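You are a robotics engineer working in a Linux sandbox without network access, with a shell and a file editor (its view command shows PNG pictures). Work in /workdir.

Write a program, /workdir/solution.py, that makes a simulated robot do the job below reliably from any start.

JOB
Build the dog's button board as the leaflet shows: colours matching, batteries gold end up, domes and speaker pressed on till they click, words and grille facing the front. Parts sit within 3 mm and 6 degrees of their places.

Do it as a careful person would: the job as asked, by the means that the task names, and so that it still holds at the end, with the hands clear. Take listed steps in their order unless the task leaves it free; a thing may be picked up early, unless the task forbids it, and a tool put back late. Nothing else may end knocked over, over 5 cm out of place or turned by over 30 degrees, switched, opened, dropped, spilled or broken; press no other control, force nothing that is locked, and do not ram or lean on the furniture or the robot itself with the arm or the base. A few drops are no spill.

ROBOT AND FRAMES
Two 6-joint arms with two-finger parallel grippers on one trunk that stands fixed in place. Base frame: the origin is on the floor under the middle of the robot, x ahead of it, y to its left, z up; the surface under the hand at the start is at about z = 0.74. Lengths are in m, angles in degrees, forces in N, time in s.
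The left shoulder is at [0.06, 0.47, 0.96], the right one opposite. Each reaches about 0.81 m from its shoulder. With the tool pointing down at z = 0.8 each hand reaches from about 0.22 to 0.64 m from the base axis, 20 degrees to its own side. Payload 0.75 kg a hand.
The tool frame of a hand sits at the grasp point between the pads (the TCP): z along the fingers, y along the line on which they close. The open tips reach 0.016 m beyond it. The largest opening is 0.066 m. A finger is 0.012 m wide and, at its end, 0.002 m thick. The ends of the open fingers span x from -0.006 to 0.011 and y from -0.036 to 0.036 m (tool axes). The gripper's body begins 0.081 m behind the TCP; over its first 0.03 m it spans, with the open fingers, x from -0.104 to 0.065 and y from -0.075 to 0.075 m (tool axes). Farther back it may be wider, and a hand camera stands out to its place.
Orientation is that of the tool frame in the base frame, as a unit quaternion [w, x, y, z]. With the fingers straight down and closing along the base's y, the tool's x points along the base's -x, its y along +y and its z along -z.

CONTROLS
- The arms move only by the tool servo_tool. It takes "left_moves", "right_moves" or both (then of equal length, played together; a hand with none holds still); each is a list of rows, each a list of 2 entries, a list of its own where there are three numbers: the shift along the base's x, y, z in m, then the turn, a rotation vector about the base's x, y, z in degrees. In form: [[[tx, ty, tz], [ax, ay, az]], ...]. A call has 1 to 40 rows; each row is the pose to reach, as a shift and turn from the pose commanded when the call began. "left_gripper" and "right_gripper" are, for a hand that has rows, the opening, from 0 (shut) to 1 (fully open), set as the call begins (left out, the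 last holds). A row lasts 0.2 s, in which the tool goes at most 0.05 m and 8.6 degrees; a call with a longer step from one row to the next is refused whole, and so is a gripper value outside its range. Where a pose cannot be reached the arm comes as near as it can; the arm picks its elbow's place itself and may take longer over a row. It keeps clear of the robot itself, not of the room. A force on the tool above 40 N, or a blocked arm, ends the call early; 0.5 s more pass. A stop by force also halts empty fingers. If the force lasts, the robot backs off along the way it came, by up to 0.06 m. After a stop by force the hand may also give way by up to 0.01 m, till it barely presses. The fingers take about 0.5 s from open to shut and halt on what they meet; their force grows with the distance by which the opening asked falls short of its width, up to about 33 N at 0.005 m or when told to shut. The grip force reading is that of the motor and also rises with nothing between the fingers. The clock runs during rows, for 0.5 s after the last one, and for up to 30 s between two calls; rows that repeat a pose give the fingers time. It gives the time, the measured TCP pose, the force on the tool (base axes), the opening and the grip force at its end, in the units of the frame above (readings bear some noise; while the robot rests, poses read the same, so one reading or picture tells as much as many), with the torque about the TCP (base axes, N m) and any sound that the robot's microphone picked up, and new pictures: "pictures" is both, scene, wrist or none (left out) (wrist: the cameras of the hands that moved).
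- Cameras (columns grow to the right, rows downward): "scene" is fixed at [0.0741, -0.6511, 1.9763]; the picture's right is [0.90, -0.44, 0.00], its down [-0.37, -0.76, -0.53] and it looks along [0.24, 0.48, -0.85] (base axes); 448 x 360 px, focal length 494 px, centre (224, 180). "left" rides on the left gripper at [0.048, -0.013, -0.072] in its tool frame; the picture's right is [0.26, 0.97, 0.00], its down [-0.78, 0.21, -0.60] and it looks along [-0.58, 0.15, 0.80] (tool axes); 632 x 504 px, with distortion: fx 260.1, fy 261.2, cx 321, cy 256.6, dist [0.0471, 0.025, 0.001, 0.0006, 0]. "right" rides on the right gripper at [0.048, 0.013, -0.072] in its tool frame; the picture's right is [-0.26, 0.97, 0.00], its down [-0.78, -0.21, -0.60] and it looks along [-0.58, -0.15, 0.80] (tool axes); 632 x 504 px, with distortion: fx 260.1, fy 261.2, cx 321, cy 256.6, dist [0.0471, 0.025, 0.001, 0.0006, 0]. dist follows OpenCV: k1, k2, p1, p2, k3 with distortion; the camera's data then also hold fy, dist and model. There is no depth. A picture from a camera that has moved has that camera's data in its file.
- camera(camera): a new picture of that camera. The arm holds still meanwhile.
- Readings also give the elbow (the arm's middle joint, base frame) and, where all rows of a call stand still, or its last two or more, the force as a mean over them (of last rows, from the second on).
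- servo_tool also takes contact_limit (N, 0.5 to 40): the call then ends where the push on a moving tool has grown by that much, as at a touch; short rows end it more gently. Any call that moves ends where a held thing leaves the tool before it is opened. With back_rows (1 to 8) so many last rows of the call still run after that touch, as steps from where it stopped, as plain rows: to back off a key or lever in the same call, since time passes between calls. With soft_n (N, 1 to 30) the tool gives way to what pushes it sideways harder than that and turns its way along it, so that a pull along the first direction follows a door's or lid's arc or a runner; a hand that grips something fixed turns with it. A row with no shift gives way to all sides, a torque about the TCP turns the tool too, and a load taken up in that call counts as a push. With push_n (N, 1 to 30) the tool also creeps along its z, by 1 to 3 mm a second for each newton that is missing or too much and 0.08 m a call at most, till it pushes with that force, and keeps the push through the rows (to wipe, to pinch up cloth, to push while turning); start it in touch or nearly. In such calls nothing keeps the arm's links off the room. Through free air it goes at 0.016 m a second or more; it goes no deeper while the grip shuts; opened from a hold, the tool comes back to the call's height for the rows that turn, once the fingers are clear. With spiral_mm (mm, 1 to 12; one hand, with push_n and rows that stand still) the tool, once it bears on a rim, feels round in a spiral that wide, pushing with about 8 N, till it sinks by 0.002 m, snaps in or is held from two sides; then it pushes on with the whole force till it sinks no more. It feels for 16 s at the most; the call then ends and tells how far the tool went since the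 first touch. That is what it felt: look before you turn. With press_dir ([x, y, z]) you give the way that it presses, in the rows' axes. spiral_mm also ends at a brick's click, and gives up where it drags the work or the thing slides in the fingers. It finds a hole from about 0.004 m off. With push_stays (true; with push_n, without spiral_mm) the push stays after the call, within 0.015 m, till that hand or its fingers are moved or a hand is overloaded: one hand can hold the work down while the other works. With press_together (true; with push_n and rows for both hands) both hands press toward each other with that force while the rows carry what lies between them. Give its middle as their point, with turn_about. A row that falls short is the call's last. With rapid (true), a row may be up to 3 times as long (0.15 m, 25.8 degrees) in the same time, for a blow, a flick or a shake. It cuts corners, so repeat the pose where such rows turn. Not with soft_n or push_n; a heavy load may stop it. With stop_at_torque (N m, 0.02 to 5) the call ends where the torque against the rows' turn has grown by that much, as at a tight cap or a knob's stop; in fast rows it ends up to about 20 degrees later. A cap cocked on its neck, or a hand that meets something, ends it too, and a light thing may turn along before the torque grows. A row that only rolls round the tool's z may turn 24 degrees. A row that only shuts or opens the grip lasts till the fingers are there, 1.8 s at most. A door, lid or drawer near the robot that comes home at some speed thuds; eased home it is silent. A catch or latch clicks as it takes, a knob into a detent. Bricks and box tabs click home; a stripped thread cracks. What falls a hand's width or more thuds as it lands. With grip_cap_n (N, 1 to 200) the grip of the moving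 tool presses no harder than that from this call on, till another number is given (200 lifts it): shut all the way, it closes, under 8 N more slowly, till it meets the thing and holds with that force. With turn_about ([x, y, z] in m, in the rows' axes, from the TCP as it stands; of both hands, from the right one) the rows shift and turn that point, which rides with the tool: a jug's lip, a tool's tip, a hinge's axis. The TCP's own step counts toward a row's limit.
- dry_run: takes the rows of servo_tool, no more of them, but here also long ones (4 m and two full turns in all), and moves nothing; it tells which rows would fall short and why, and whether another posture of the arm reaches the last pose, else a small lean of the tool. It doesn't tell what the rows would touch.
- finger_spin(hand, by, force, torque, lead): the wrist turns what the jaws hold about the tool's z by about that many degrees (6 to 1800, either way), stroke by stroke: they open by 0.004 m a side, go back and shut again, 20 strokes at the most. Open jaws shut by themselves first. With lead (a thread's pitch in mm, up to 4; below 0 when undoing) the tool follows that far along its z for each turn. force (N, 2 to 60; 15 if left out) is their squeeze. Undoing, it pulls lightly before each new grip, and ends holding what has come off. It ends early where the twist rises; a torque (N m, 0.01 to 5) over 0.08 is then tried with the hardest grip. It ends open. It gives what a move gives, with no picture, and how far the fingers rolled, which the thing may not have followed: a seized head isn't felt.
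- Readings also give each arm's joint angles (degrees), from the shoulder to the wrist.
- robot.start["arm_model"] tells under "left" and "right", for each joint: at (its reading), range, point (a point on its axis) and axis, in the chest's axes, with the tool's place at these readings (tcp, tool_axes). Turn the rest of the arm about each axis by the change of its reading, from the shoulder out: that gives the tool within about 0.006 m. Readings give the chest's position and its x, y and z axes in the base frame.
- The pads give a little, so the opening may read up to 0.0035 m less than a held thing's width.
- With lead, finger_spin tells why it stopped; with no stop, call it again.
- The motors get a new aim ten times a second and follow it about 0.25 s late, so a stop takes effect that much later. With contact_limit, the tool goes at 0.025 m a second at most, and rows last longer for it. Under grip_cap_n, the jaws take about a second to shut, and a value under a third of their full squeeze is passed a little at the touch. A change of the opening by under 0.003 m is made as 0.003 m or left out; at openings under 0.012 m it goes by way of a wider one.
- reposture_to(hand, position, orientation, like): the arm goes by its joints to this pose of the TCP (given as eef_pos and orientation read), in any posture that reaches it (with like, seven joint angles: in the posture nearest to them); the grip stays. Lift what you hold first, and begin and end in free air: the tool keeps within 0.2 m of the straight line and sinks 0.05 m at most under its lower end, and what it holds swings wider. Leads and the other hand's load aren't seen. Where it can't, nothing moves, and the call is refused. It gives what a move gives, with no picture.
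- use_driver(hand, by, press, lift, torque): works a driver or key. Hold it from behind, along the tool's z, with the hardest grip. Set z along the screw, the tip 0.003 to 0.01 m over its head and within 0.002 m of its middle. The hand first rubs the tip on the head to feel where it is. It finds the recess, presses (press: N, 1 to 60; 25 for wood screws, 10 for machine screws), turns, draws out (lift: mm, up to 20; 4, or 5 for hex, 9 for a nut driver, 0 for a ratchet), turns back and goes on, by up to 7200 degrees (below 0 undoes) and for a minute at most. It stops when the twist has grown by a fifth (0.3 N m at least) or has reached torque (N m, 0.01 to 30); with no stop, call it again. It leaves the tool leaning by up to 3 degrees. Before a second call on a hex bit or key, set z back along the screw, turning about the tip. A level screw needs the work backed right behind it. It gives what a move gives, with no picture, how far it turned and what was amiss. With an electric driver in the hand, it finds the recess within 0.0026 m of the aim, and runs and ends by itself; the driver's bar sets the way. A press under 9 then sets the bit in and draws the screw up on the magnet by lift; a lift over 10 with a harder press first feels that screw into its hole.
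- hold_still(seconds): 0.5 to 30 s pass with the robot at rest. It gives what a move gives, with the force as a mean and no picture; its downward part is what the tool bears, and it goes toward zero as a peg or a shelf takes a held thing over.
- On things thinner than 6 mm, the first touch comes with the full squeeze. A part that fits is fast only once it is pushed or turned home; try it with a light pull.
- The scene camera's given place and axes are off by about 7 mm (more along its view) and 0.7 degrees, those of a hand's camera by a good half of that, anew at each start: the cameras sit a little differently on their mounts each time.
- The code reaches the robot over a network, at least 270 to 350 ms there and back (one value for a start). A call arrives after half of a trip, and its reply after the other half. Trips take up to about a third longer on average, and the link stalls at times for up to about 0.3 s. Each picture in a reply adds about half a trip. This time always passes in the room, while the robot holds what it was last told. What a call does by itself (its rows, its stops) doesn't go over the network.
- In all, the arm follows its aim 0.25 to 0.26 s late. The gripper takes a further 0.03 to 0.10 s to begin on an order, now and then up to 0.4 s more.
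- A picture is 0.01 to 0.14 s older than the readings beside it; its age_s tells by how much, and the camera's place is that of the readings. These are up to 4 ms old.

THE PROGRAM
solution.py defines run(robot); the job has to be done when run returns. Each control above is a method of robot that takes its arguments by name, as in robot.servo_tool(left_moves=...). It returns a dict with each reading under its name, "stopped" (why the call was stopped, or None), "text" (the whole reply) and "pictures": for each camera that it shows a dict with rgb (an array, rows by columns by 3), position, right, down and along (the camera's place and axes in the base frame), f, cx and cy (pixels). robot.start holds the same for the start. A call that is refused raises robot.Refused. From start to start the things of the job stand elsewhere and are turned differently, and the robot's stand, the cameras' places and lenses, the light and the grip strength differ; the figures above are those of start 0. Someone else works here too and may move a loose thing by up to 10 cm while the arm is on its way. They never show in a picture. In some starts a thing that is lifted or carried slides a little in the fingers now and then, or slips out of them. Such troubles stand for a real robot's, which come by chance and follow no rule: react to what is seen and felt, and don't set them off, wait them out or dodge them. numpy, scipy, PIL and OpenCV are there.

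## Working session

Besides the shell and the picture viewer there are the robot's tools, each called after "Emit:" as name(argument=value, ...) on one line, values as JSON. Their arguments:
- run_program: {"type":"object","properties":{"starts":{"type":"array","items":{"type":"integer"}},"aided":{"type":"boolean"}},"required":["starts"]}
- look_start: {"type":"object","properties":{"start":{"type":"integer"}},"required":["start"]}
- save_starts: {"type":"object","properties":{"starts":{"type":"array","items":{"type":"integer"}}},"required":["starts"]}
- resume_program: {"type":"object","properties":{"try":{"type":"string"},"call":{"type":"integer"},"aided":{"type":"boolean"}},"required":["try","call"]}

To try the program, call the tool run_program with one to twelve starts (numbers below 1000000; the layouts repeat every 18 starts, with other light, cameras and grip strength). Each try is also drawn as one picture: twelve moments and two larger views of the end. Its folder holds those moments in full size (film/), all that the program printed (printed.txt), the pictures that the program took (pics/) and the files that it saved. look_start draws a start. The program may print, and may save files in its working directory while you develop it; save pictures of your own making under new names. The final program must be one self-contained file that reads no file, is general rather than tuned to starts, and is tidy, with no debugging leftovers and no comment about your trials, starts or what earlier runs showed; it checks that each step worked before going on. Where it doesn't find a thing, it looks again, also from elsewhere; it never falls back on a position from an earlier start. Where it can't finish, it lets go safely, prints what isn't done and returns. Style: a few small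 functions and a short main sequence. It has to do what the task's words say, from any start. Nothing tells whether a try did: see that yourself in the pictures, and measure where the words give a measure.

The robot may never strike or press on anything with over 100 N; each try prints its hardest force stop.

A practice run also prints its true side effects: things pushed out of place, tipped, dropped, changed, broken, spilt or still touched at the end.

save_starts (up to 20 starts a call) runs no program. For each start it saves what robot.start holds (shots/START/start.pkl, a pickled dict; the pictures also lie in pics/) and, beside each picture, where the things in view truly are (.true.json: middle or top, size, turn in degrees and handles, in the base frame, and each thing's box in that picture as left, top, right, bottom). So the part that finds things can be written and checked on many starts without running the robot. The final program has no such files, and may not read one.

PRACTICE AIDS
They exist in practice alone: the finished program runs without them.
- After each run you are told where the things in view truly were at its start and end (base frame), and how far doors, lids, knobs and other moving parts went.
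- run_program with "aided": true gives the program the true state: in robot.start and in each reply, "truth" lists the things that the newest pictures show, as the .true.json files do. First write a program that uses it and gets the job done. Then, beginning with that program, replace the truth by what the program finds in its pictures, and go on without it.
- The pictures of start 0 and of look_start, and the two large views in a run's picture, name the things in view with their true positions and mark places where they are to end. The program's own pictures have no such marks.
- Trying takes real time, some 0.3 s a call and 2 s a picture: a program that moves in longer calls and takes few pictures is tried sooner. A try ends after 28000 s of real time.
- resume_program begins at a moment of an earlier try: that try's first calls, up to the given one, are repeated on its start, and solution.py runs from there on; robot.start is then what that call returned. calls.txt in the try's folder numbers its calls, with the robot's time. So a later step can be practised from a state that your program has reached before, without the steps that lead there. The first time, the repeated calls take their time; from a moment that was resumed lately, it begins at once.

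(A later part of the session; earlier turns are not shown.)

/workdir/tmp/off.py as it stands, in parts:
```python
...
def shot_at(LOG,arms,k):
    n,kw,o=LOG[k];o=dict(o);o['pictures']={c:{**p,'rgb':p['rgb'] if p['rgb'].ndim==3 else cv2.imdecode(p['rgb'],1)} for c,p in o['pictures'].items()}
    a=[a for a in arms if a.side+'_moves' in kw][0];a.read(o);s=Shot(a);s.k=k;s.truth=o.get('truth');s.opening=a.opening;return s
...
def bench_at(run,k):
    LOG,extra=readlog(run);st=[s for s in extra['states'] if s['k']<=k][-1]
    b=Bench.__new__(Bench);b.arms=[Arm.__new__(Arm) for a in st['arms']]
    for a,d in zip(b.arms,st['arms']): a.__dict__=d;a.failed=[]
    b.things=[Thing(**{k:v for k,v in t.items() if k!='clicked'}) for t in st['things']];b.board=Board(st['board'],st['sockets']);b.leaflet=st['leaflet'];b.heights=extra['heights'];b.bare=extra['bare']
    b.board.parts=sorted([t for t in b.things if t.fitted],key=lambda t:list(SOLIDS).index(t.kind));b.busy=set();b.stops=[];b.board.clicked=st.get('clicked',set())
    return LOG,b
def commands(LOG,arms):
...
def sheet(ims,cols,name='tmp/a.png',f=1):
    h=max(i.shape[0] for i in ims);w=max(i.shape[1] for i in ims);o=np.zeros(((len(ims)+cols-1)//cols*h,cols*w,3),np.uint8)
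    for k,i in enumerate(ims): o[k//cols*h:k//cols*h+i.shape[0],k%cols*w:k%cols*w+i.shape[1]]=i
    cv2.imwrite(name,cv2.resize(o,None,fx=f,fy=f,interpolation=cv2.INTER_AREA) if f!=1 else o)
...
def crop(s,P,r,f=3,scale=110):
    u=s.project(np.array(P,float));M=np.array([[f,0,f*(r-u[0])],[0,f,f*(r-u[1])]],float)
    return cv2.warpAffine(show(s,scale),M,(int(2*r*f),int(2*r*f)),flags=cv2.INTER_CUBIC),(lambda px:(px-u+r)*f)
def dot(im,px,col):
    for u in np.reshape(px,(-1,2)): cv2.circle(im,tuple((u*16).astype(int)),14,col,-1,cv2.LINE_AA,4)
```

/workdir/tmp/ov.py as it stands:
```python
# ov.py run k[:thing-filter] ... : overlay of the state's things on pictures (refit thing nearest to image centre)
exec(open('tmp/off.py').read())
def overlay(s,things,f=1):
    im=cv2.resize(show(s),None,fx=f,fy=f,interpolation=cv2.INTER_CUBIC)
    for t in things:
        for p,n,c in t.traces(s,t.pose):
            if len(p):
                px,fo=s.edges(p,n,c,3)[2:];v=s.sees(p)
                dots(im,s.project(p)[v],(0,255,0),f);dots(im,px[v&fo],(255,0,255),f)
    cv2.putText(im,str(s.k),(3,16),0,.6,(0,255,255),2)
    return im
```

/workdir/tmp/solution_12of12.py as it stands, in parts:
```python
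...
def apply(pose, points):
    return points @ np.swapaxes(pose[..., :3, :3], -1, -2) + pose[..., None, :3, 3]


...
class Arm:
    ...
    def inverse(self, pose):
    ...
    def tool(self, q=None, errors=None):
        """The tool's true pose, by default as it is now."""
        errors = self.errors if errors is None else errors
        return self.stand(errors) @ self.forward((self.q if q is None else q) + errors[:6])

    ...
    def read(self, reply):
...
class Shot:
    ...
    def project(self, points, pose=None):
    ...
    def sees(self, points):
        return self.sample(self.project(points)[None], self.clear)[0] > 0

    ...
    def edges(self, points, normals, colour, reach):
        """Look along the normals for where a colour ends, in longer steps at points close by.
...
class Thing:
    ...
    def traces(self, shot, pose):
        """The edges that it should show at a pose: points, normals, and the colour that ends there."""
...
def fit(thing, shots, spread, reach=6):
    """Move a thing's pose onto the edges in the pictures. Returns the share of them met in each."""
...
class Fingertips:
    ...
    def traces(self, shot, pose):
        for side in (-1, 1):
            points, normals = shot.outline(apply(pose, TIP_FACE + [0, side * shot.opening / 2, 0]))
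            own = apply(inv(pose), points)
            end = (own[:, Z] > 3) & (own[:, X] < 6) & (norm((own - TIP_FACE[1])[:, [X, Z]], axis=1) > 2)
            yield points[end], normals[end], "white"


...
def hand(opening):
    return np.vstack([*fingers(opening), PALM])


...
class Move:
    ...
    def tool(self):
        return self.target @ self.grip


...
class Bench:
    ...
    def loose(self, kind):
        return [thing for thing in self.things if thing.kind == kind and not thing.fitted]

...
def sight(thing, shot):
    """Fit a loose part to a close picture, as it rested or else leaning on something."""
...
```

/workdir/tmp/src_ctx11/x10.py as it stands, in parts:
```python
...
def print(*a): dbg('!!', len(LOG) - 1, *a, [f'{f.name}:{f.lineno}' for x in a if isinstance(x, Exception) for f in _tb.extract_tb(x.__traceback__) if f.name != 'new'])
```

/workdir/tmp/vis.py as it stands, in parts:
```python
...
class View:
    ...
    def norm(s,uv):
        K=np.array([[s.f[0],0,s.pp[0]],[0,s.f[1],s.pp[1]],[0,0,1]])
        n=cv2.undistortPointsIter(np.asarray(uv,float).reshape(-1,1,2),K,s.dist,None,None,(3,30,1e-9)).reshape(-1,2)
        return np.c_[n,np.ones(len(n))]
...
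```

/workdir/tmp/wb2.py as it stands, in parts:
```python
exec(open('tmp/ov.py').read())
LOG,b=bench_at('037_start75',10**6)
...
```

```bash
cd /workdir && cat tmp/ed.py; cat tmp/d.sh; grep -n "^##\|^!!\|update" runs/038_start93/dbg.txt | awk -F: '{ $1=""; print }' | cut -c1-210 | sed -n 8,75p
```

```text
def sub(path, old, new):
    s=open(path).read(); assert s.count(old)==1,(path,old[:50],s.count(old)); open(path,'w').write(s.replace(old,new))
def between(path, a, b, new):
    s=open(path).read(); i=s.index(a); j=s.index(b,i) if b else len(s); open(path,'w').write(s[:i]+new+s[j:])
A,B,C,D,E,F,G,H,I=['src/%s.py'%n for n in 'a_geom b_arm c_vision d_board e_things f_plan g_moves h_bench i_job'.split()];DEV='src/dev_log.py'
#!/bin/bash
# d.sh run from to : the debug lines between two calls
awk -v a=$2 -v b=$3 '{for(i=1;i<=3;i++) if($i ~ /^[0-9]+$/){k=$i;break}} k>=a && k<=b' runs/$1/dbg.txt | sed 's/descend \([0-9]*\) \(\w*\) J3 \([0-9.]*\).*\(\[[^]]*\]\) rot/descend \1 \2 J3 \3 \4 rot/; s/np.float64//g; s/array//g; s/  */ /g' | cut -c1-${W:-170}
 ## 170 red base out left (244,335) az0 t-10 J3 141 -> (424,172) az-39 t-10 J3 78 FINAL 2.1 lean 0.0 cpu 87
 !! DROP 186 red base [402.8 193.5 792.5] on board [ 0.8 96.9 52.6]
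 !! 187 the red base slipped out ['fit_all 1669', 'advance 1610', 'transfer 1544', 'check_hold 1381']
   update 198 4 [6, 6, 6, 1] [('red base', array([403.9, 192.9, 768.9]), np.float64(1.0))] cpu 90
 ## 198 green base out left (452,374) az0 t-5 J3 103 -> (345,173) az-20 t-5 J3 101 FINAL 2.2 lean 0.0 cpu 90
 ## 231 red base out left (407,192) az-20 t-5 J3 92 -> (422,173) az-39 t-5 J3 84 FINAL 2.0 lean 0.0 cpu 91
 ## 265 yellow base out left (394,273) az-30 t5 J3 116 -> (421,96) az-49 t5 J3 79 FINAL 2.0 lean 0.0 cpu 92
 ## 298 purple base out left (329,380) az-20 t-5 J3 132 -> (345,16) az-59 t-5 J3 59 FINAL 2.0 lean 0.0 cpu 93
 ## 338 gold battery out right (210,-158) az10 t-20 J3 111 -> (337,22) az150 t-20 J3 52 FINAL 2.5 lean 0.0 cpu 95
 !! 343 something is in the way at the gold battery ['fit_all 1669', 'advance 1610', 'transfer 1534', 'pick 1396']
   update 354 4 [6, 6, 6, 1] [] cpu 100
 ## 354 gold battery out right (206,-159) az-180 t20 J3 114 -> (341,15) az60 t20 J3 83 FINAL 2.6 lean 0.0 cpu 101
 !! 356 the gold battery is not where it was ['fit_all 1669', 'advance 1610', 'transfer 1534', 'pick 1390']
   update 367 4 [6, 6, 6, 1] [] cpu 105
 ## 367 gold battery out right (209,-160) az-10 t-15 J3 118 -> (337,21) az140 t-15 J3 48 FINAL 2.9 lean 0.0 cpu 107
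 !! 373 something is in the way at the gold battery ['fit_all 1669', 'advance 1610', 'transfer 1534', 'pick 1396']
   update 384 4 [6, 6, 6, 1] [] cpu 111
 ## 384 gold battery out right (207,-158) az-160 t25 J3 107 -> (340,15) az60 t25 J3 88 FINAL 3.1 lean 0.0 cpu 113
 !! 386 the gold battery is not where it was ['fit_all 1669', 'advance 1610', 'transfer 1534', 'pick 1390']
   update 397 4 [6, 6, 6, 1] [] cpu 117
 ## 397 gold battery out right (207,-160) az160 t25 J3 118 -> (341,15) az60 t25 J3 88 FINAL 3.5 lean 0.0 cpu 118
 !! 399 the gold battery is not where it was ['fit_all 1669', 'advance 1610', 'transfer 1534', 'pick 1390']
   update 410 4 [6, 6, 6, 1] [] cpu 123
 ## 410 gold battery out right (206,-159) az-180 t20 J3 114 -> (341,16) az60 t20 J3 83 FINAL 5.5 lean 0.0 cpu 124
 !! 412 the gold battery is not where it was ['fit_all 1669', 'advance 1610', 'transfer 1534', 'pick 1390']
   update 423 4 [6, 6, 6, 1] [] cpu 128
 ## 423 gold battery out right (211,-158) az10 t-20 J3 111 -> (336,21) az150 t-20 J3 53 FINAL 5.5 lean 0.0 cpu 129
 !! 432 something is in the way at the gold battery ['fit_all 1669', 'advance 1610', 'transfer 1534', 'pick 1396']
   update 443 4 [6, 6, 6, 1] [] cpu 134
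 ## 443 gold battery out right (211,-155) az30 t-25 J3 103 -> (335,21) az150 t-25 J3 52 FINAL 3.4 lean 0.0 cpu 135
 !! 447 something is in the way at the gold battery ['fit_all 1669', 'advance 1610', 'transfer 1534', 'pick 1396']
   update 458 4 [6, 6, 6, 1] [] cpu 139
 ## 458 gold battery out right (209,-160) az-10 t-15 J3 118 -> (337,21) az150 t-15 J3 53 FINAL 5.9 lean 0.0 cpu 141
 !! 466 something is in the way at the gold battery ['fit_all 1669', 'advance 1610', 'transfer 1534', 'pick 1396']
   update 477 4 [6, 6, 6, 1] [] cpu 145
 ## 477 gold battery out right (212,-165) az-40 t-40 J3 124 -> (350,11) az-40 t-40 J3 58 FINAL 4.3 lean 0.0 cpu 146
 !! 482 something is in the way at the gold battery ['fit_all 1669', 'advance 1610', 'transfer 1534', 'pick 1396']
   update 493 4 [6, 6, 6, 1] [] cpu 151
 ## 493 gold battery out right (207,-160) az160 t25 J3 118 -> (341,15) az60 t25 J3 88 FINAL 6.1 lean 0.0 cpu 152
 !! 501 something is in the way at the gold battery ['fit_all 1669', 'advance 1610', 'transfer 1534', 'pick 1396']
   update 512 4 [6, 6, 6, 1] [] cpu 157
 ## 512 gold battery out right (209,-164) az140 t45 J3 123 -> (338,166) az70 t45 J3 59 FINAL 5.3 lean 0.0 cpu 159
 !! 517 something is in the way at the gold battery ['fit_all 1669', 'advance 1610', 'transfer 1534', 'pick 1396']
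   update 528 4 [6, 6, 6, 1] [] cpu 163
 ## 528 gold battery out right (207,-158) az-160 t25 J3 107 -> (340,14) az60 t25 J3 88 FINAL 6.1 lean 0.0 cpu 165
 !! 530 the gold battery is not where it was ['fit_all 1669', 'advance 1610', 'transfer 1534', 'pick 1390']
   update 541 4 [6, 6, 6, 1] [] cpu 169
 ## 541 gold battery out right (210,-155) az30 t-25 J3 103 -> (335,21) az150 t-25 J3 52 FINAL 6.9 lean 0.0 cpu 171
 ## 579 gold battery out left (213,-42) az-180 t10 J3 63 -> (419,174) az-39 t10 J3 101 FINAL 2.1 lean 0.0 cpu 174
 ## 616 gold battery out right (310,-63) az20 t10 J3 95 -> (421,20) az50 t10 J3 49 FINAL 2.1 lean 0.0 cpu 176
 ## 654 gold battery out right (354,-214) az30 t15 J3 124 -> (341,94) az61 t15 J3 46 FINAL 2.2 lean 0.0 cpu 178
 !! DROP 669 gold battery [ 353.7 -192.5  791.2] on board [ -51.2 -287.9   51.3]
 !! 670 the gold battery slipped out ['fit_all 1669', 'advance 1610', 'transfer 1544', 'check_hold 1381']
   update 681 4 [6, 6, 6, 1] [('gold battery', array([ 470.4, -259.1,  747.7]), np.float64(0.0))] cpu 182
 ## 681 gold battery out left (258,278) az-40 t-5 J3 133 -> (344,169) az-50 t-5 J3 100 FINAL 1.7 lean 0.0 cpu 185
 !! 684 the gold battery is not where it was ['fit_all 1669', 'advance 1610', 'transfer 1534', 'pick 1390']
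   update 695 4 [6, 6, 6, 1] [('gold battery', array([ 471.8, -252.6,  747.7]), np.float64(0.0))] cpu 190
 ## 695 gold battery out right (472,-252) az69 t-5 J3 87 -> (522,-340) az140 t-5 J3 90 stage 9.5 lean 90.0 cpu 192
 ## 728 gold battery out right (533,-348) az-41 t-35 J3 55 -> (335,169) az50 t55 J3 64 FINAL 3.9 lean 0.0 cpu 194
 !! 730 an arm was held back ['fit_all 1669', 'advance 1610', 'transfer 1534', 'pick 1387', 'go 1246', 'move 250']
 ## 735 gold battery out right (530,-346) az139 t40 J3 51 -> (341,84) az-89 t-50 J3 83 FINAL 4.1 lean 0.0 cpu 194
 !! 737 an arm was held back ['fit_all 1669', 'advance 1610', 'transfer 1534', 'pick 1387', 'go 1246', 'move 250']
 ## 742 gold battery out right (533,-348) az-41 t-35 J3 55 -> (333,168) az41 t55 J3 59 FINAL 6.9 lean 0.0 cpu 195
 !! 744 an arm was held back ['fit_all 1669', 'advance 1610', 'transfer 1534', 'pick 1387', 'go 1246', 'move 250']
 ## 749 gold battery out right (530,-346) az139 t40 J3 51 -> (341,84) az-89 t-50 J3 83 FINAL 7.1 lean 0.0 cpu 195
 !! 751 an arm was held back ['fit_all 1669', 'advance 1610', 'transfer 1534', 'pick 1387', 'go 1246', 'move 250']
 ## 756 gold battery out right (530,-343) az-41 t-5 J3 72 -> (530,-355) az60 t-5 J3 89 stage 8.9 lean 90.0 cpu 198
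 !! DROP 773 gold battery [ 518.5 -374.5  800.1] on board [ 113.3 -472.    60.2]
```

```bash
cd /workdir && cat src/e_things.py; sed -n 40,200p src/d_board.py
```

```text
# ---------------------------------------------------------------- the parts

# Each part has its origin in the middle of its foot, z up its axis and x towards its back.
SOLIDS = {"base": rings((27, 0), (27, 16), (22.3, 21)),
          "battery": rings((7.75, 0), (7.75, 27)),
          "dome": rings((27, 0), (27, 18), (23, 22)),
          "speaker": block((-14, 14), (-45, 45), (0, 46), 14)}
BASE_BODY, COLLAR = rings((26.85, 0.5), (26.85, 15.5)), rings((22.3, 16), (22.3, 20.5))
GOLD_CAP, NUB = rings((7.6, 18), (7.6, 26)), rings((3.0, 27))
TIP_FACE = np.array([[8, 0, 16], [-1.6, 0, 16], [-4.2, 0, 0], [13, 0, 0]])      # a finger's end, from inside
RADIUS = {"base": 25, "battery": 8, "dome": 25, "speaker": 17}
UPRIGHT, LYING, ON_END = np.eye(4), turn(Y, -90), turn(X, 90)
SPEAKER_TOPS = [(UPRIGHT, 46, (28, 90)), (LYING, 28, (46, 90)), (ON_END, 90, (28, 46))]
WORDS = dict(zip(COLOURS, ("WALK", "TREAT", "PLAY", "YARD", "WATER", "BED")))


@dataclass(eq=False)
class Thing:
    kind: str
    colour: str
    pose: np.ndarray
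    known: bool = False         # its word or grille has been seen
    fitted: bool = False        # it is home in its place on the board

    def __str__(self):
        return f"{self.colour} {self.kind}"

    @property
    def solid(self):
        return apply(self.pose, SOLIDS[self.kind])

    @property
    def middle(self):
        return apply(self.pose, SOLIDS[self.kind][:, 2].max() * np.array([0, 0, 0.5]))[0]

    @property
    def upright(self):
        return self.pose[2, 2] > 0.9

    @property
    def perched(self):
        return self.solid[:, 2].min() > SOCKET_FLOOR - 2

    @property
    def freedom(self):
        """How far a guess at its pose may be off; a battery may stand on the tray."""
        standing = self.kind != "speaker" and self.upright
        height, lean = (5, 6) if self.perched else (3 * (standing and self.kind == "battery"), 0)
        return np.array([6, 6, height, lean, lean, 10 * (not standing)])

    def overlaps(self, other):
        near = norm((self.middle - other.middle)[:2]) < sum(RADIUS[t.kind] for t in (self, other)) - 1
        return near and (self.kind == other.kind or not (self.perched and other.fitted))

    def traces(self, shot, pose):
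        """The edges that it should show at a pose: points, normals, and the colour that ends there."""
        eye = apply(inv(pose), shot.pose[:3, 3])[0]
        if self.kind == "dome":
            points, normals = shot.outline(apply(pose, SOLIDS["dome"]))
            own = apply(inv(pose), points)[:, 2] > (2 if self.fitted else -1)
            yield points[own], normals[own], self.colour
        elif self.kind == "base":
            body = np.maximum(BASE_BODY, [-99, -99, BOARD_TOP - SOCKET_FLOOR]) if self.fitted else BASE_BODY
            (outer, out), (inner, into) = shot.outline(apply(pose, body)), shot.outline(apply(pose, COLLAR))
            between = shot.project(outer)[:, None] - shot.project(inner)
            beyond, within = (between * into).sum(2).max(1) > 2.5, (between * out[:, None]).sum(2).min(0) > 2.5
            yield outer[beyond], out[beyond], self.colour
            yield inner[within], -into[within], self.colour
        elif self.kind == "battery":
            points, normals = shot.outline(apply(pose, GOLD_CAP))
            own = apply(inv(pose), points)
            shown = (own[:, 2] > 19) | (own[:, :2] @ eye[:2] > -norm(eye))
            yield points[shown], normals[shown], "gold"
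            from_above = eye[2] > 0.5 * norm(eye)
            if from_above:
                points, normals = shot.outline(apply(pose, NUB))
                yield points[::2], -normals[::2], "gold"
            if not self.fitted and (self.perched or not from_above):
                points, normals = shot.outline(apply(pose, SOLIDS["battery"]))
                bare = apply(inv(pose), points)[:, 2] < 16
                yield points[bare], normals[bare], "white"
        else:
            box = SOLIDS["speaker"]
            sides = np.clip(eye, box.min(0), box.max(0))
            faces = [box[box[:, axis] == sides[axis]] for axis in np.flatnonzero(abs(eye - sides) > 0.2 * norm(eye))]
            for body in [box] if self.fitted else faces:
                points, normals = shot.outline(apply(pose, body))
                high = points[:, 2] > BOARD_TOP + 3
                yield points[high], normals[high], "white"


def fit(thing, shots, spread, reach=6):
    """Move a thing's pose onto the edges in the pictures. Returns the share of them met in each."""
    start, shares = thing.pose, []
    for reach in (reach, 3, 2):
        seen, pose = [], thing.pose
        for shot in shots:
            parts = [shot.edges(*trace, reach) for trace in thing.traces(shot, pose) if len(trace[0])]
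            if not parts:
                continue
            points, normals, pixels, found = map(np.concatenate, zip(*parts))
            visible = shot.sees(points)
            if visible.sum() > min(len(points) / 2, 40):
                keep = found & visible
                seen.append((shot, apply(inv(pose), points[keep]), normals[keep], pixels[keep], visible.sum()))
        if sum(len(entry[1]) for entry in seen) < max(12, 0.3 * sum(entry[-1] for entry in seen)):
            return np.zeros(len(seen))

        def misses(pose):
            return [((shot.project(apply(pose, points)) - pixels) * normals).sum(1)
                    for shot, points, normals, pixels, _ in seen]

        thing.pose = moved(start, solve(lambda v: np.concatenate(misses(moved(start, v))) / (reach / 3), spread))
        shares = [(abs(miss) < 1.2).sum() / entry[-1] for miss, entry in zip(misses(thing.pose), seen)]
    return np.array(shares)


def nearest(shots, thing):
    """The closest pictures that have a thing's place in view."""
    showing = [shot for shot in shots if shot.sees(thing.middle[None])[0]]
    return sorted(showing, key=lambda shot: norm(shot.pose[:3, 3] - thing.middle))[:9]


def colours_at(shots, points):
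    """The colours of a set of points in each picture that shows most of them."""
    views = [(shot, points[shot.sees(points)]) for shot in shots]
    return [shot.sample(shot.project(seen)[None])[0] for shot, seen in views if 2 * len(seen) > len(points)]


def lying_battery(shots, cap):
    """Guesses at a battery that lies with its gold end here, the brightest body first."""
    guesses = [shift(*cap) @ turn(Z, yaw) @ LYING @ shift(z=-22) for yaw in range(0, 360, 20)]
    body = block((7, 7), (-3, 3), (3, 15), 3)
    whiteness = [np.sum([np.percentile(seen.min(1), 20) for seen in colours_at(shots, apply(pose, body))])
                 for pose in guesses]
    return [Thing("battery", "gold", guesses[k]) for k in np.argsort(whiteness)[:-4:-1]]


def resting(kind, way, x, y, yaw=0.0):
    """The pose of a part that rests on the table in this way, with its middle over x, y."""
    points = apply(way, SOLIDS[kind])
    return shift(x, y, TABLE) @ turn(Z, yaw) @ shift(*-points[:, :2].mean(0), -points[:, 2].min()) @ way


def speaker_guesses(shots, floor):
    """Speakers that have their top where most of the pictures show a white patch of that size."""
    lights = [np.clip((tint(shot.rgb, "white") - WHITE) / 0.4 + 0.3, 0, 1) for shot in shots]
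    for way, height, size in SPEAKER_TOPS:
        white = average(shots, lights, level_cells(floor + height))
        for share in (0.9, 0.7, 0.45):
            for contour in cv2.findContours(np.uint8(white > share), cv2.RETR_LIST, cv2.CHAIN_APPROX_SIMPLE)[0]:
                middle, (a, b), angle = cv2.minAreaRect(np.float32(GRID[contour[:, 0, 1], contour[:, 0, 0]]))
                if abs(np.sort([a, b]) - size - 2).max() < 8:
                    pose = resting("speaker", way, *middle, angle + 90 * (a > b))
                    yield Thing("speaker", "white", shift(z=floor - TABLE) @ pose)


def guesses(shots, floor):
    """Parts resting at the level of floor that the patches of colour in the pictures might be."""
    yield from speaker_guesses(shots, floor)
    for strength, shot, colour in product((VIVID, PALE), shots, COLOURS):
        for middle, narrow, wide in shot.blobs(colour, floor + 11, strength):
            if 36 < narrow < 66 and 46 < wide < 85:
                yield from (Thing(kind, colour, shift(*middle[:2], floor)) for kind in ("dome", "base"))
    for shot in shots:
        for middle, narrow, wide in shot.blobs("gold", floor + 25):
            if 5 < narrow < 20 and wide < 26:
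                yield Thing("battery", "gold", shift(*middle[:2], floor))
    for shot in shots:
        for middle, narrow, wide in shot.blobs("gold", floor + 9):
            if 5 < narrow < 18 and 11 < wide < 24:
                yield from lying_battery(shots, middle - [0, 0, 1.3])


def top_matches(thing, shots):
    """Whether the top is as it should be: a dome's has its colour, a base's has not."""
    tops = colours_at(shots, apply(thing.pose, rings((17, 21))))
    coloured = [np.mean(tint(top[None], thing.colour) > PALE * top.max(1) + 0.03) > 0.6 for top in tops]
    return thing.kind not in ("base", "dome") or (4 * sum(coloured) > len(tops)) == (thing.kind == "dome")


def wanted(thing, things):
    """Whether a thing could be one of the kit's parts that are not yet among the things."""
    alike = sum(str(other) == str(thing) for other in things)
    return alike < (6 if thing.kind == "battery" else 1) and not any(map(thing.overlaps, things))


def detect(shots, candidates, known):
    """The known things, and those of the candidates that at least two pictures agree on."""
    found, sure = [], list(known)
    for thing in candidates:
        if wanted(thing, known) and not any(map(thing.overlaps, sure)):
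            near = nearest(shots, thing)
            shares = fit(thing, near, thing.freedom)
            good = shares > 0.55
            if good.sum() >= 2 and max(good.mean(), shares.mean()) >= 0.5 and top_matches(thing, near):
                found.append((shares.sum() / (len(shares) + 1), thing))
                sure += [thing] * bool(found[-1][0] > 0.62)
    things = list(known)
    for _, thing in sorted(found, key=lambda entry: -entry[0]):
        things += [thing] * wanted(thing, things)
    return things


def lettering(word):
    """A rough picture of a word, cut to its letters."""
    ink = cv2.putText(np.zeros((100, 400), np.uint8), word, (20, 75), cv2.FONT_HERSHEY_SIMPLEX, 2, 255, 9)
    x, y, width, height = cv2.boundingRect(ink)
    return ink[y:y + height, x:x + width].astype(np.float32)


def read_word(dome, shots):
    """Turn a dome's pose to suit the word on its top. Returns whether that could be read."""
    face = block((22, -22), (22, -22), (22, 22), 0.4)
    inside, inks = norm(face[:, :2], axis=1) < 21.5, []
    for shot in shots:
        eye = apply(inv(dome.pose), shot.pose[:3, 3])[0] - [0, 0, 22]
        if eye[2] > 0.35 * norm(eye) and shot.sees(apply(dome.pose, rings((19, 22)))).all():
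            rgb = shot.sample(shot.project(apply(dome.pose, face))[None])[0]
            inks.append(norm(rgb - np.median(rgb[inside], axis=0), axis=1) * inside * eye[2] / (eye @ eye))
    if not inks:
        return False
    ink = np.sum(inks, axis=0).reshape(111, 111).astype(np.float32)
    ink = np.clip(3 * ink / max(np.percentile(ink, 97), 1e-6) - 1, 0, 1)

    def turned(angle):
        return cv2.warpAffine(ink, cv2.getRotationMatrix2D((55, 55), -float(angle), 1), ink.shape)

    angle = max(np.arange(-90, 90, 0.5), key=lambda a: (np.diff(turned(a).sum(1)) ** 2).sum())
    level = turned(angle)
    rows = level.sum(1) > 0.25 * level.sum(1).max()
    columns = np.flatnonzero(level[rows].sum(0) > 2)
    if len(columns) < 20:
        return False
    word = level[rows, columns[0]:columns[-1]]
    pattern = cv2.resize(lettering(WORDS[dome.colour]), word.shape[::-1], interpolation=cv2.INTER_AREA)
    ahead, reverse = (np.corrcoef(cv2.GaussianBlur(w, (0, 0), 1.5).ravel(), pattern.ravel())[0, 1]
                      for w in (word, word[::-1, ::-1].copy()))
    if max(ahead, reverse) < 0.3:
        return False
    dome.pose = dome.pose @ turn(Z, angle + 180 * (reverse > ahead))
    return True


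def read_grille(speaker, shots):
    """Turn the speaker's pose to suit the grille, high on its front. Returns whether that was seen."""
    flips = shift(z=23) @ np.array([UPRIGHT, turn(X, 180), turn(Y, 180), turn(Z, 180)]) @ shift(z=-23)
    face = block((-14, -14), (-32, 32), (6, 40), 0.5)
    for shot, pose in product(shots, speaker.pose @ flips):
        eye = apply(inv(pose), shot.pose[:3, 3])[0] - [-14, 0, 23]
        if -eye[0] > 0.3 * norm(eye) and shot.sees(apply(pose, face)).mean() > 0.9:
            light = shot.sample(shot.project(apply(pose, face))[None])[0].mean(1).reshape(129, 69)
            ripple = abs(light / cv2.blur(light, (1, 19)) - 1)
            low, middle, high = (np.median(ripple[:, k:k + 14].mean(1)) for k in (0, 27, 54))
            if min(middle, high) > max(0.03, 2 * low):
                speaker.pose = pose
                return True
    return False


def landmarks(shot, board, things, window):
    """Numbers and pixels of the sockets' discs, then of the things, that a picture shows well."""
    for colour, middle in discs(shot):
        if norm(middle - apply(board.pose, board.sockets[colour])[0]) < window:
            pixel = disc_pixel(shot, colour, middle)
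            if pixel is not None:
                yield list(board.sockets).index(colour), pixel
    for number, thing in enumerate(things, len(SOCKETS)):
        thing = replace(thing)
        if shot.sees(thing.solid).all() and fit(thing, [shot], (6, 6, 0, 0, 0, 0)).sum() > 0.85:
            yield number, shot.project(thing.middle)


@dataclass
class Fingertips:
    pose: np.ndarray

    def traces(self, shot, pose):
        for side in (-1, 1):
            points, normals = shot.outline(apply(pose, TIP_FACE + [0, side * shot.opening / 2, 0]))
            own = apply(inv(pose), points)
            end = (own[:, Z] > 3) & (own[:, X] < 6) & (norm((own - TIP_FACE[1])[:, [X, Z]], axis=1) > 2)
            yield points[end], normals[end], "white"


def lens_shift(arm, shots):
    """How far a hand's camera sits from its given place, by the fingertips in the mean of its pictures."""
    shots = [shot for shot in shots if shot.arm is arm]
    mean = copy(shots[-1])
    mean.rgb = sum(np.minimum(shot.rgb.max(-1), 1.3) for shot in shots)[..., None].repeat(3, -1) / len(shots)
    mean.clear, tool = np.ones_like(mean.clear), arm.tool(mean.q)
    tips = Fingertips(tool)
    found = fit(tips, [mean], (4, 4, 4, 0, 0, 0), 12).sum() > 0.7
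    return arm.errors[6:9] - found * (inv(tool) @ tips.pose)[:3, 3]


def calibrate(arms, shots, board, things, window, by_fingers=False):
    """Find the arms' errors and the board's pose that make all the pictures agree."""
    seen = [(shot, list(landmarks(shot, board, things, window))) for shot in shots]
    seen = [(shot, *map(np.array, zip(*marks))) for shot, marks in seen if marks]
    middles = np.reshape([thing.middle for thing in things], (-1, 3))

    expected = np.zeros((2, 18))
    if by_fingers:
        expected[:, 6:9] = [lens_shift(arm, shots) for arm in arms]

    def misses(v):
        errors = dict(zip(arms, expected + v[6:42].reshape(2, 18)))
        points = np.vstack([apply(moved(board.pose, v[:6]), SOCKETS), middles + v[42:].reshape(-1, 3)])
        return np.concatenate([shot.project(points[numbers], shot.placed(errors[shot.arm])) - pixels
                               for shot, numbers, pixels in seen]).ravel() * 12 / window

    joints, stand = [0.7, 0.5, 0.4, 2.5, 2, 3], [2, 2, 2, 0.3, 0.3, 0]
    mount = 3 * [0.25 if by_fingers else 4] + 3 * [0.3]
    v = solve(misses, [20, 20, 0.3, 0, 0, 5] + 2 * (joints + mount + stand) + len(things) * [10, 10, 0])
    board.pose = moved(board.pose, v[:6])
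    arms[0].errors, arms[1].errors = expected + v[6:42].reshape(2, 18)
    for shot in shots:
        shot.locate()


        points, normals, pixels, found = shot.edges(*shot.outline(middle + DISC), colour, reach)
        sight = shot.pose[:3, 3] - points
        at_rim = points + sight * (BOARD_TOP - SOCKET_FLOOR) / sight[:, 2:] - middle
        found &= (norm(at_rim[:, :2], axis=1) < 26.5) & shot.sees(points)
        if found.sum() < 34:
            return None
        middle = middle + solve(
            lambda v: ((shot.project(points + v) - pixels) * normals).sum(1)[found] / 0.4, [8, 8, 8])
    return shot.project(middle)
```

```bash
cd /workdir && W=150 tmp/d.sh 038_start93 338 400 | grep -v "^ *heard" | head -40; cat > tmp/bt.py <<'EOF'
exec(open('tmp/ov.py').read())
run='038_start93'
LOG,b=bench_at(run,338)
true=[np.array(t['centre'])*1000 for t in LOG[0][2]['truth'] if 'battery' in t['name']]
P=min(true,key=lambda c:norm(c[:2]-[207,-160]));print(P)
ims=[]
for k in range(338,548):
    if 'right' in (LOG[k][2].get('pictures') or {}):
        s=shot_at(LOG,b.arms,k)
        if norm(s.pose[:3,3]-P)>175: continue
        _,bb=bench_at(run,k);t=min(bb.loose('battery'),key=lambda t:norm(t.middle-P));p0=t.pose
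        ok=sight(t,s);sh=fit(replace(t),[s],np.zeros(6)+1e-3,3)
        tr=[np.array(x['centre'])*1000 for x in LOG[k][2]['truth'] if 'battery' in x['name']];tr=min(tr,key=lambda c:norm(c-P)) if tr else P
        print(k,ok,'start',p0[:3,3],'fit',t.pose[:3,3],t.pose[:3,2],sh,'true',tr)
        im,f=crop(s,P+[0,0,8],45,4,90)
        for p,n,c in t.traces(s,t.pose):
            if len(p):
                px,fo=s.edges(p,n,c,3)[2:];v=s.sees(p);dot(im,f(s.project(p)[v]),(0,255,0));dot(im,f(px[v&fo]),(255,0,255))
        cv2.putText(im,str(k),(3,16),0,.6,(0,255,255),2);ims.append(im)
sheet(ims,5)
EOF
python3 tmp/bt.py
```

```text
 fit 338 board [96. 91.] [-0.5 -0.3 0.8 0. 0. 0.1]
 fit 338 orange base [100. 82.] [ 0.3 0.3 1.1 -0.7 0.1 0. ]
 measure 338 orange base True [ 0.3 0.3 1.1 -0.7 0.1 0. ] None true [344. 94. 761.] [168.0] board [404. 94. 749.] [-89.0]
 fit 338 board [97. 88.] [0.2 0.2 0.6 0. 0. 0. ]
 fit 338 blue base [90. 92.] [ 0.1 -0.9 -0.8 1.3 2.5 0. ]
 measure 338 blue base True [ 0.1 -0.9 -0.8 1.3 2.5 0. ] None true [424. 15. 761.] [59.0] board [404. 94. 749.] [-89.0]
 fit 338 board [96. 86.] [-0. -0.1 0.7 0. 0. -0. ]
 fit 338 green base [97. 81.] [-0.2 -0. 1.6 1.4 -0.5 0. ]
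 measure 338 green base True [-0.2 -0. 1.6 1.4 -0.5 0. ] None true [343. 172. 761.] [105.0] board [404. 94. 749.] [-89.0]
 fit 338 board [96. 84.] [ 0. -0.1 0.7 0. 0. -0.1]
 fit 338 red base [97. 96.] [-0.6 0.1 0.5 -0.5 0.9 0. ]
 measure 338 red base True [-0.6 0.1 0.5 -0.5 0.9 0. ] None true [421. 173. 761.] [-169.0] board [404. 94. 749.] [-89.0]
 fit 338 board [95. 83.] [-0. 0.1 0.7 0. 0. 0.1]
 fit 338 yellow base [100. 94.] [-0.4 -0.1 0.1 -0.3 2.1 0. ]
 measure 338 yellow base True [-0.4 -0.1 0.1 -0.3 2.1 0. ] None true [422. 95. 761.] [-107.0] board [404. 94. 749.] [-89.0]
 fit 338 board [97. 80.] [0.1 0.1 0.7 0. 0. 0. ]
 fit 338 purple base [92. 99.] [ 0.3 -0.6 -0.1 -1.1 -0.9 -0. ]
 measure 338 purple base True [ 0.3 -0.6 -0.1 -1.1 -0.9 -0. ] None true [345. 16. 761.] [-152.0] board [404. 94. 749.] [-89.0]
## 338 gold battery out right (210,-158) az10 t-20 J3 111 -> (337,22) az150 t-20 J3 52 FINAL 2.5 lean 0.0 cpu 95
 fit 340 gold battery [87.] [ 0.6 -0. 0. 0. 0. 0. ]
 descend 343 False J3 110.0 [-0.3 1.5 27. ] rot [-0. 0.3 -0.6] Fz 30.4 open 30.7
!! 343 something is in the way at the gold battery ['fit_all:1669', 'advance:1610', 'transfer:1534', 'pick:1396']
 update 354 4 [6, 6, 6, 1] [] cpu 100
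## 354 gold battery out right (206,-159) az-180 t20 J3 114 -> (341,15) az60 t20 J3 83 FINAL 2.6 lean 0.0 cpu 101
 fit 356 gold battery [0.] [0. 0. 0. 0. 0. 0.]
 fit 356 gold battery [0.] [0. 0. 0. 0. 0. 0.]
!! 356 the gold battery is not where it was ['fit_all:1669', 'advance:1610', 'transfer:1534', 'pick:1390']
 update 367 4 [6, 6, 6, 1] [] cpu 105
## 367 gold battery out right (209,-160) az-10 t-15 J3 118 -> (337,21) az140 t-15 J3 48 FINAL 2.9 lean 0.0 cpu 107
 fit 369 gold battery [88.] [0.5 0. 0. 0. 0. 0. ]
 descend 373 False J3 117.0 [ 1.2 0.7 24.3] rot [ 0.9 -0.3 0.4] Fz 34.7 open 28.4
!! 373 something is in the way at the gold battery ['fit_all:1669', 'advance:1610', 'transfer:1534', 'pick:1396']
 update 384 4 [6, 6, 6, 1] [] cpu 111
## 384 gold battery out right (207,-158) az-160 t25 J3 107 -> (340,15) az60 t25 J3 88 FINAL 3.1 lean 0.0 cpu 113
 fit 386 gold battery [0.] [0. 0. 0. 0. 0. 0.]
 fit 386 gold battery [0.] [0. 0. 0. 0. 0. 0.]
!! 386 the gold battery is not where it was ['fit_all:1669', 'advance:1610', 'transfer:1534', 'pick:1390']
 update 397 4 [6, 6, 6, 1] [] cpu 117
## 397 gold battery out right (207,-160) az160 t25 J3 118 -> (341,15) az60 t25 J3 88 FINAL 3.5 lean 0.0 cpu 118
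 fit 399 gold battery [43.] [0.1 0.1 0. 0. 0. 0. ]
[ 206. -162.  753.]
340 True start [ 203.6 -158.9  739.9] fit [ 204.2 -159.   739.9] [0. 0. 1.] [0.9] true [ 206. -162.  753.]
356 False start [ 203.8 -158.9  740.2] fit [ 203.8 -158.9  740.2] [0. 0. 1.] [0.] true [ 206. -162.  753.]
369 True start [ 203.8 -158.9  739.9] fit [ 204.3 -158.9  739.9] [0. 0. 1.] [0.9] true [ 206. -162.  753.]
386 False start [ 203.9 -158.7  739.7] fit [ 203.9 -158.7  739.7] [0. 0. 1.] [0.] true [ 206. -162.  753.]
399 False start [ 203.8 -158.8  739.8] fit [ 202.8 -157.1  738.9] [ 0.  -0.1  1. ] [0.4] true [ 206. -162.  753.]
412 False start [ 203.8 -158.8  739.6] fit [ 203.8 -158.8  739.6] [0. 0. 1.] [0.] true [ 206. -162.  753.]
425 True start [ 203.9 -158.9  739.6] fit [ 204.4 -158.9  739.6] [0. 0. 1.] [0.8] true [ 206. -162.  753.]
445 True start [ 203.8 -158.9  739.9] fit [ 204.5 -158.5  739.9] [0. 0. 1.] [0.9] true [ 206. -162.  753.]
460 True start [ 203.8 -158.8  739.6] fit [ 204.1 -158.9  739.6] [0. 0. 1.] [0.9] true [ 206. -162.  753.]
479 True start [ 204.  -158.7  739.5] fit [ 203.8 -158.9  739.5] [0. 0. 1.] [0.9] true [ 206. -162.  753.]
495 True start [ 203.8 -158.9  739.8] fit [ 203.5 -158.5  739.8] [0. 0. 1.] [0.7] true [ 206. -162.  753.]
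514 True start [ 203.8 -159.1  740.1] fit [ 204.4 -158.6  740.1] [0. 0. 1.] [0.8] true [ 206. -162.  753.]
530 False start [ 203.8 -159.   739.9] fit [ 206.2 -158.9  739.5] [-0.1  0.   1. ] [0.5] true [ 206. -162.  753.]
543 True start [ 203.7 -159.   739.8] fit [ 204.4 -158.6  739.8] [0. 0. 1.] [0.9] true [ 206. -162.  753.]
```

View /workdir/tmp/a.png

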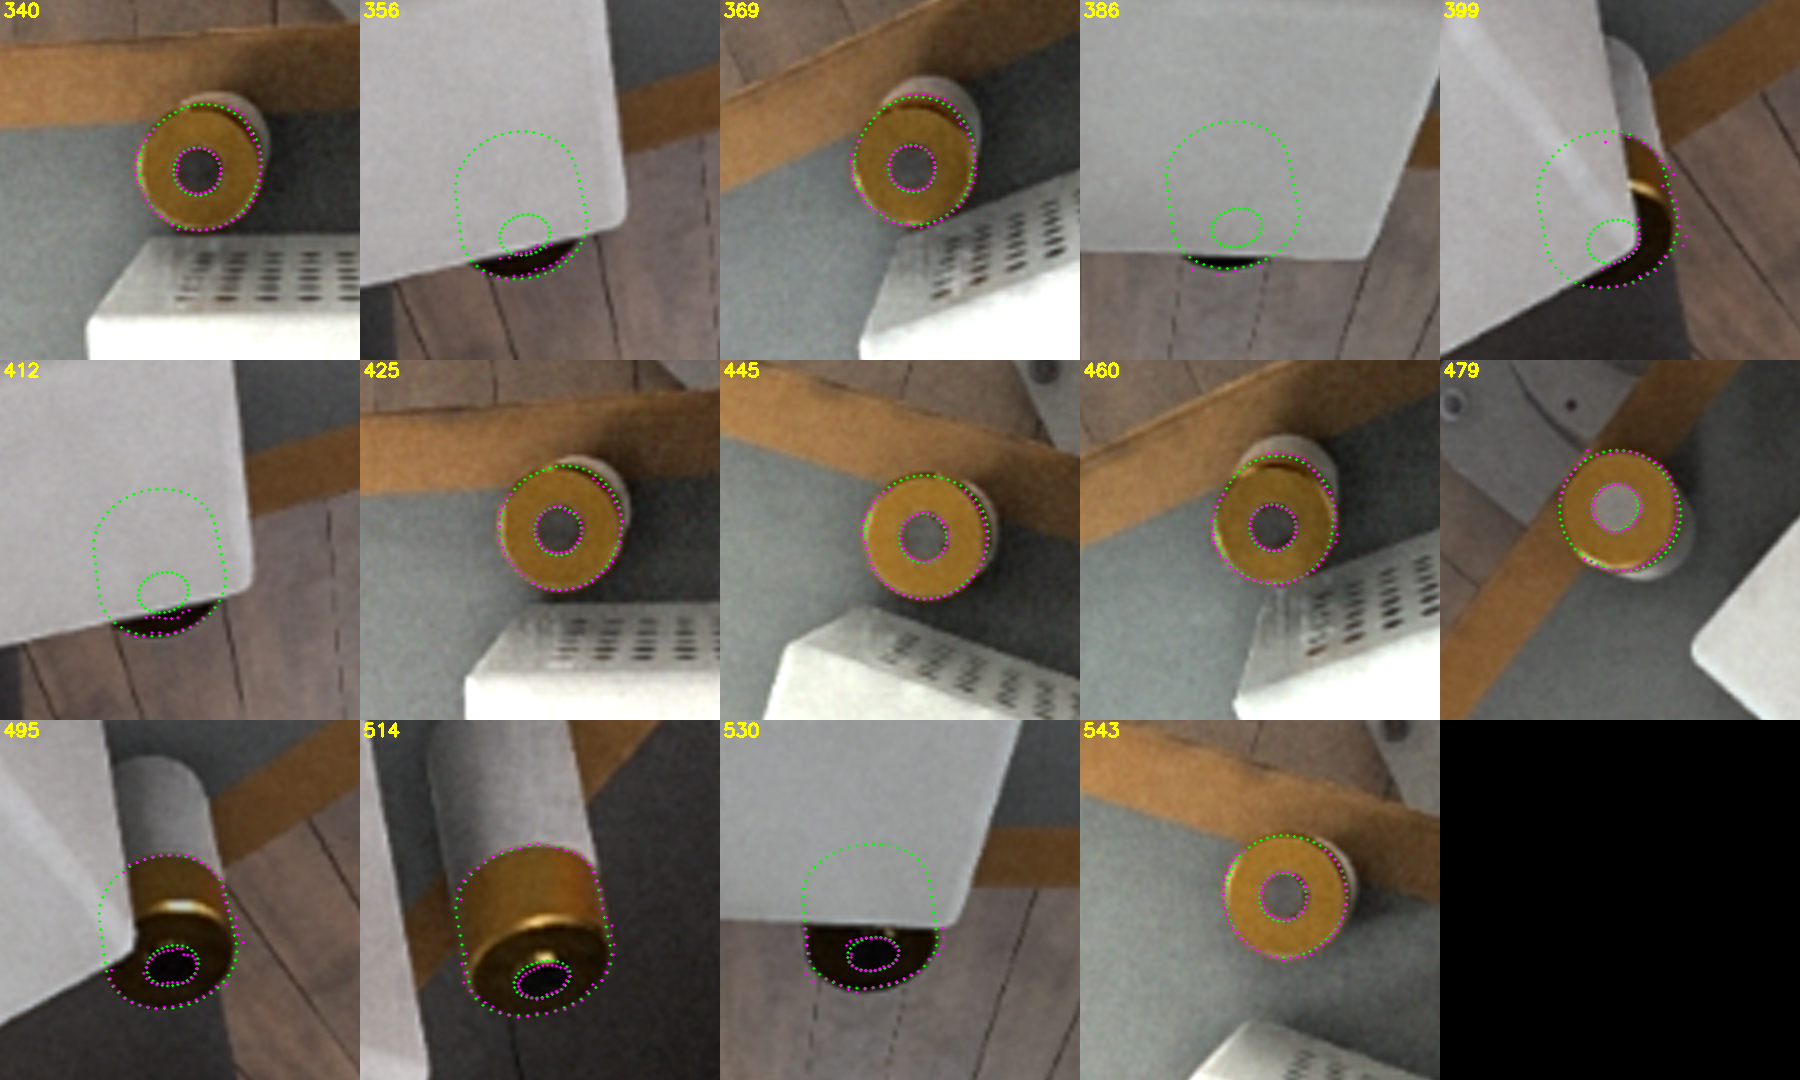

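```bash
cd /workdir && cat > tmp/bt2.py <<'EOF'
exec(open('tmp/off.py').read())
np.set_printoptions(precision=1,suppress=True,linewidth=220)
run=sys.argv[1];R=[tuple(map(int,a.split('-'))) for a in sys.argv[2:]]
LOG,b=bench_at(run,338)
for k,n,kw,o,a,cmd,q0 in commands(LOG,b.arms):
    if any(i<=k<=j for i,j in R):
        P=apply(a.tool(),hand(a.opening));near=P[P[:,0]<200]
        print(k,n[:5],'tool',a.tool()[:3,3],'q',a.q,'cmd-q',a.inverse(cmd)-a.q if cmd is not None else None,'F',a.force,'M',o[a.side+'_moment'],'low',near[near[:,2].argmin()] if len(near) else '', o['stopped'] or '')
EOF
python3 tmp/bt2.py 038_start93 339-345 444-448 542-552 480-483 | cut -c1-230; grep -c "in the way" runs/03[2-7]*/dbg.txt | grep -v ":0"
```

```text
339 servo tool [ 213.5 -150.5  808.9] q [ 57.5  25.3 108.9  13.3  60.   37.1] cmd-q [-0.4 -2.3 -0.   0.1  0.6 -0.3] F [ 3.3  6.4 -3.6] M [-0.06, -0.02, 0.06] low [ 194.5 -117.4  796.4] 
340 servo tool [ 212.9 -152.   809.2] q [ 57.5  25.3 109.   13.2  60.2  37.1] cmd-q [-0.3 -1.7 -0.3  0.1  0.4 -0.2] F [-1.   0.4 -2.6] M [0.14, -0.1, -0.08] low [ 193.8 -118.9  796.7] 
341 servo tool [ 214.  -153.6  797.1] q [ 57.2  26.5 109.9  13.6  57.8  36. ] cmd-q [-0.1  0.1 -0.   0.2  0.3 -0.1] F [0.6 1.  5.9] M [-0.14, 0.02, 0.06] low [ 198.2 -138.1  784.8] 
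342 repos tool [ 212.7 -153.3  795.8] q [ 57.2  26.8 109.9  14.   57.8  36. ] cmd-q [-0.1  0.7  0.5  0.  -0.9 -0.6] F [ 0.  -1.  15.9] M [-0.36, -0.01, 0.01] low [ 196.8 -137.6  783.5] 
343 repos tool [ 212.4 -153.   795.3] q [ 57.2  26.8 109.9  14.3  57.7  36.2] cmd-q [-0.   1.1  0.7 -0.2 -1.6 -0.8] F [ 0.3 -1.2 30.4] M [-0.75, 0.07, -0.03] low [ 197.  -139.9  783.1] 
344 repos tool [ 212.1 -153.2  794.5] q [ 57.2  26.9 110.   14.4  57.6  36.2] cmd-q [ 0.   0.   0.2 -0.  -0.1 -0.2] F [-1.1  1.3  7.9] M [-0.07, -0.12, -0.02] low [ 196.4 -137.5  782.3] 
345 servo tool [ 212.  -153.4  794.4] q [ 57.2  27.  110.   14.3  57.6  36.3] cmd-q [ 0.  -0.6  0.1 -0.  -0.  -0.2] F [2.  2.2 3.6] M [-0.06, 0.06, -0.01] low [ 196.3 -137.8  782.2] 
444 servo tool [ 216.7 -146.8  810.3] q [ 59.   30.7 100.2   8.9  71.1  22.7] cmd-q [-0.  -0.5  0.8  0.3 -0.3 -0.5] F [1.7 2.  2.8] M [-0.12, 0.04, 0.04] low [ 195.4 -117.7  794.3] 
445 servo tool [ 216.9 -146.9  808.6] q [ 59.   31.  100.2   8.9  70.8  22.7] cmd-q [ 0.1 -1.3  0.6  0.2  0.  -0.3] F [ 0.8  2.7 -0.1] M [0.09, -0.09, 0.04] low [ 195.6 -117.8  792.6] 
446 servo tool [ 214.5 -148.2  801.9] q [ 59.   31.3 101.3   9.3  69.2  22.2] cmd-q [-0.   0.5  0.6 -0.  -0.8 -0.5] F [ 2.   4.6 21.1] M [-0.57, 0.02, 0.03] low [ 194.8 -142.1  790.8] 
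447 repos tool [ 214.4 -148.1  801.9] q [ 59.   31.1 101.5   9.5  68.9  22.2] cmd-q [ 0.   1.1  0.6 -0.1 -1.1 -0.6] F [ 1.8  2.7 27.6] M [-0.66, 0.03, -0.02] low [ 194.7 -141.7  790.7] 
448 repos tool [ 213.9 -148.1  802.1] q [ 59.   31.2 101.4   9.6  69.1  22.1] cmd-q [ 0.   0.   0.4 -0.  -0.4  0. ] F [ 0.8  1.2 10. ] M [-0.04, -0.14, -0.01] low [ 194.3 -141.9  791.1] 
480 servo tool [ 218.8 -162.1  803.7] q [ 42.3  24.4 123.   49.   52.7  41.7] cmd-q [ 0.5  1.6  0.5  1.2 -1.2 -1.2] F [1.4 1.5 2.4] M [-0.03, 0.13, 0.07] low [ 194.7 -165.4  796.4] 
481 repos tool [ 217.4 -161.1  797.2] q [ 42.3  25.6 123.2  50.7  52.1  39.4] cmd-q [ 0.4  1.   0.4 -0.  -1.   0.3] F [ 1.3 -4.  18.3] M [0.21, 0.09, 0.11] low [ 193.6 -164.   790. ] 
482 repos tool [ 216.9 -160.4  797. ] q [ 42.4  25.6 123.4  51.3  51.9  38.4] cmd-q [ 0.4  1.6  0.4 -0.1 -1.1  0.6] F [ 2.  -5.5 25. ] M [0.33, 0.06, 0.09] low [ 199.6 -168.5  782.5] 
483 repos tool [ 216.2 -160.5  796.9] q [ 42.4  25.6 123.5  51.4  51.9  38.3] cmd-q [-0.   0.1  0.2 -0.  -0.2  0. ] F [-1.  -2.3 10.3] M [0.23, -0.17, -0.07] low [ 198.6 -168.8  782.4] 
542 servo tool [ 216.7 -148.2  811.5] q [ 58.9  30.5 100.4   8.8  71.3  22.5] cmd-q [ 0.1 -0.3  0.7  0.4 -0.6 -0.2] F [0.7 2.  2.7] M [-0.08, 0.05, 0.03] low [ 195.1 -119.2  795.5] 
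543 servo tool [ 216.7 -148.2  810. ] q [ 58.9  30.7 100.5   8.9  71.   22.3] cmd-q [ 0.1 -1.   0.4  0.2 -0.2 -0. ] F [0.1 0.2 0.9] M [0.07, -0.08, -0.03] low [ 195.2 -119.2  794.1] 
544 servo tool [ 214.7 -149.3  795.2] q [ 59.   32.2 101.3   9.3  68.6  21.9] cmd-q [ 0.1 -0.4  0.6  0.  -0.2 -0.2] F [1.5 1.9 2.6] M [-0.15, 0.05, 0.02] low [ 193.6 -140.7  784.2] 
545 repos tool [ 213.8 -150.8  805.6] q [ 58.9  30.9 101.3   9.2  70.4  22. ] cmd-q [ 0.2 -2.3 -0.8 -0.2  0.3  0.3] F [-1.2 -2.  -3.6] M [0.11, -0.08, -0.01] low [ 192.5 -142.3  794.6] 
546 repos tool [ 213.8 -151.4  791.7] q [ 58.9  32.5 101.7   9.2  68.2  21.9] cmd-q [ 0.1 -0.3  0.4  0.1 -0.4 -0.4] F [1.7 2.3 2.5] M [-0.12, 0.05, 0.05] low [ 192.7 -142.8  780.6] 
547 repos tool [ 213.1 -152.   787.2] q [ 59.   33.  102.    9.3  67.4  21.9] cmd-q [ 0.1 -0.3  0.4  0.2 -0.4 -0.6] F [2.1 1.2 2.5] M [-0.16, 0.02, 0.03] low [ 192.  -143.4  776.1] 
548 repos tool [ 212.8 -152.3  784. ] q [ 59.   33.3 102.2   9.4  66.8  21.2] cmd-q [ 0.1 -0.2  0.4  0.2 -0.5 -0.2] F [0.4 1.5 3.2] M [-0.12, 0.03, 0.04] low [ 191.6 -143.7  772.9] 
549 repos tool [ 212.5 -152.5  780.3] q [ 59.   33.8 102.2   9.5  66.4  21.2] cmd-q [ 0.  -0.3  0.7  0.2 -0.8 -0.3] F [0.1 1.8 4. ] M [-0.12, -0.01, 0.01] low [ 199.9 -139.   764.5] 
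550 repos tool [ 211.8 -153.5  776. ] q [ 59.   33.9 103.    9.6  65.   21.2] cmd-q [ 0.   0.   0.1  0.2  0.  -0.4] F [1.5 1.7 3.6] M [-0.15, 0.04, 0.02] low [ 199.3 -139.9  760.3] 
551 repos tool [ 211.6 -154.   772.1] q [ 59.   34.4 103.1   9.6  64.4  21. ] cmd-q [ 0.   0.   0.2  0.2 -0.1 -0.4] F [1.2 1.2 3.2] M [-0.15, 0.03, 0.05] low [ 199.1 -140.3  756.3] 
552 repos tool [ 211.2 -154.9  768. ] q [ 59.   34.8 103.4   9.7  63.6  20.7] cmd-q [ 0.1  0.1  0.   0.2  0.1 -0.3] F [2.  1.8 2.5] M [-0.12, 0.02, -0.01] low [ 198.7 -141.2  752.2] 
```

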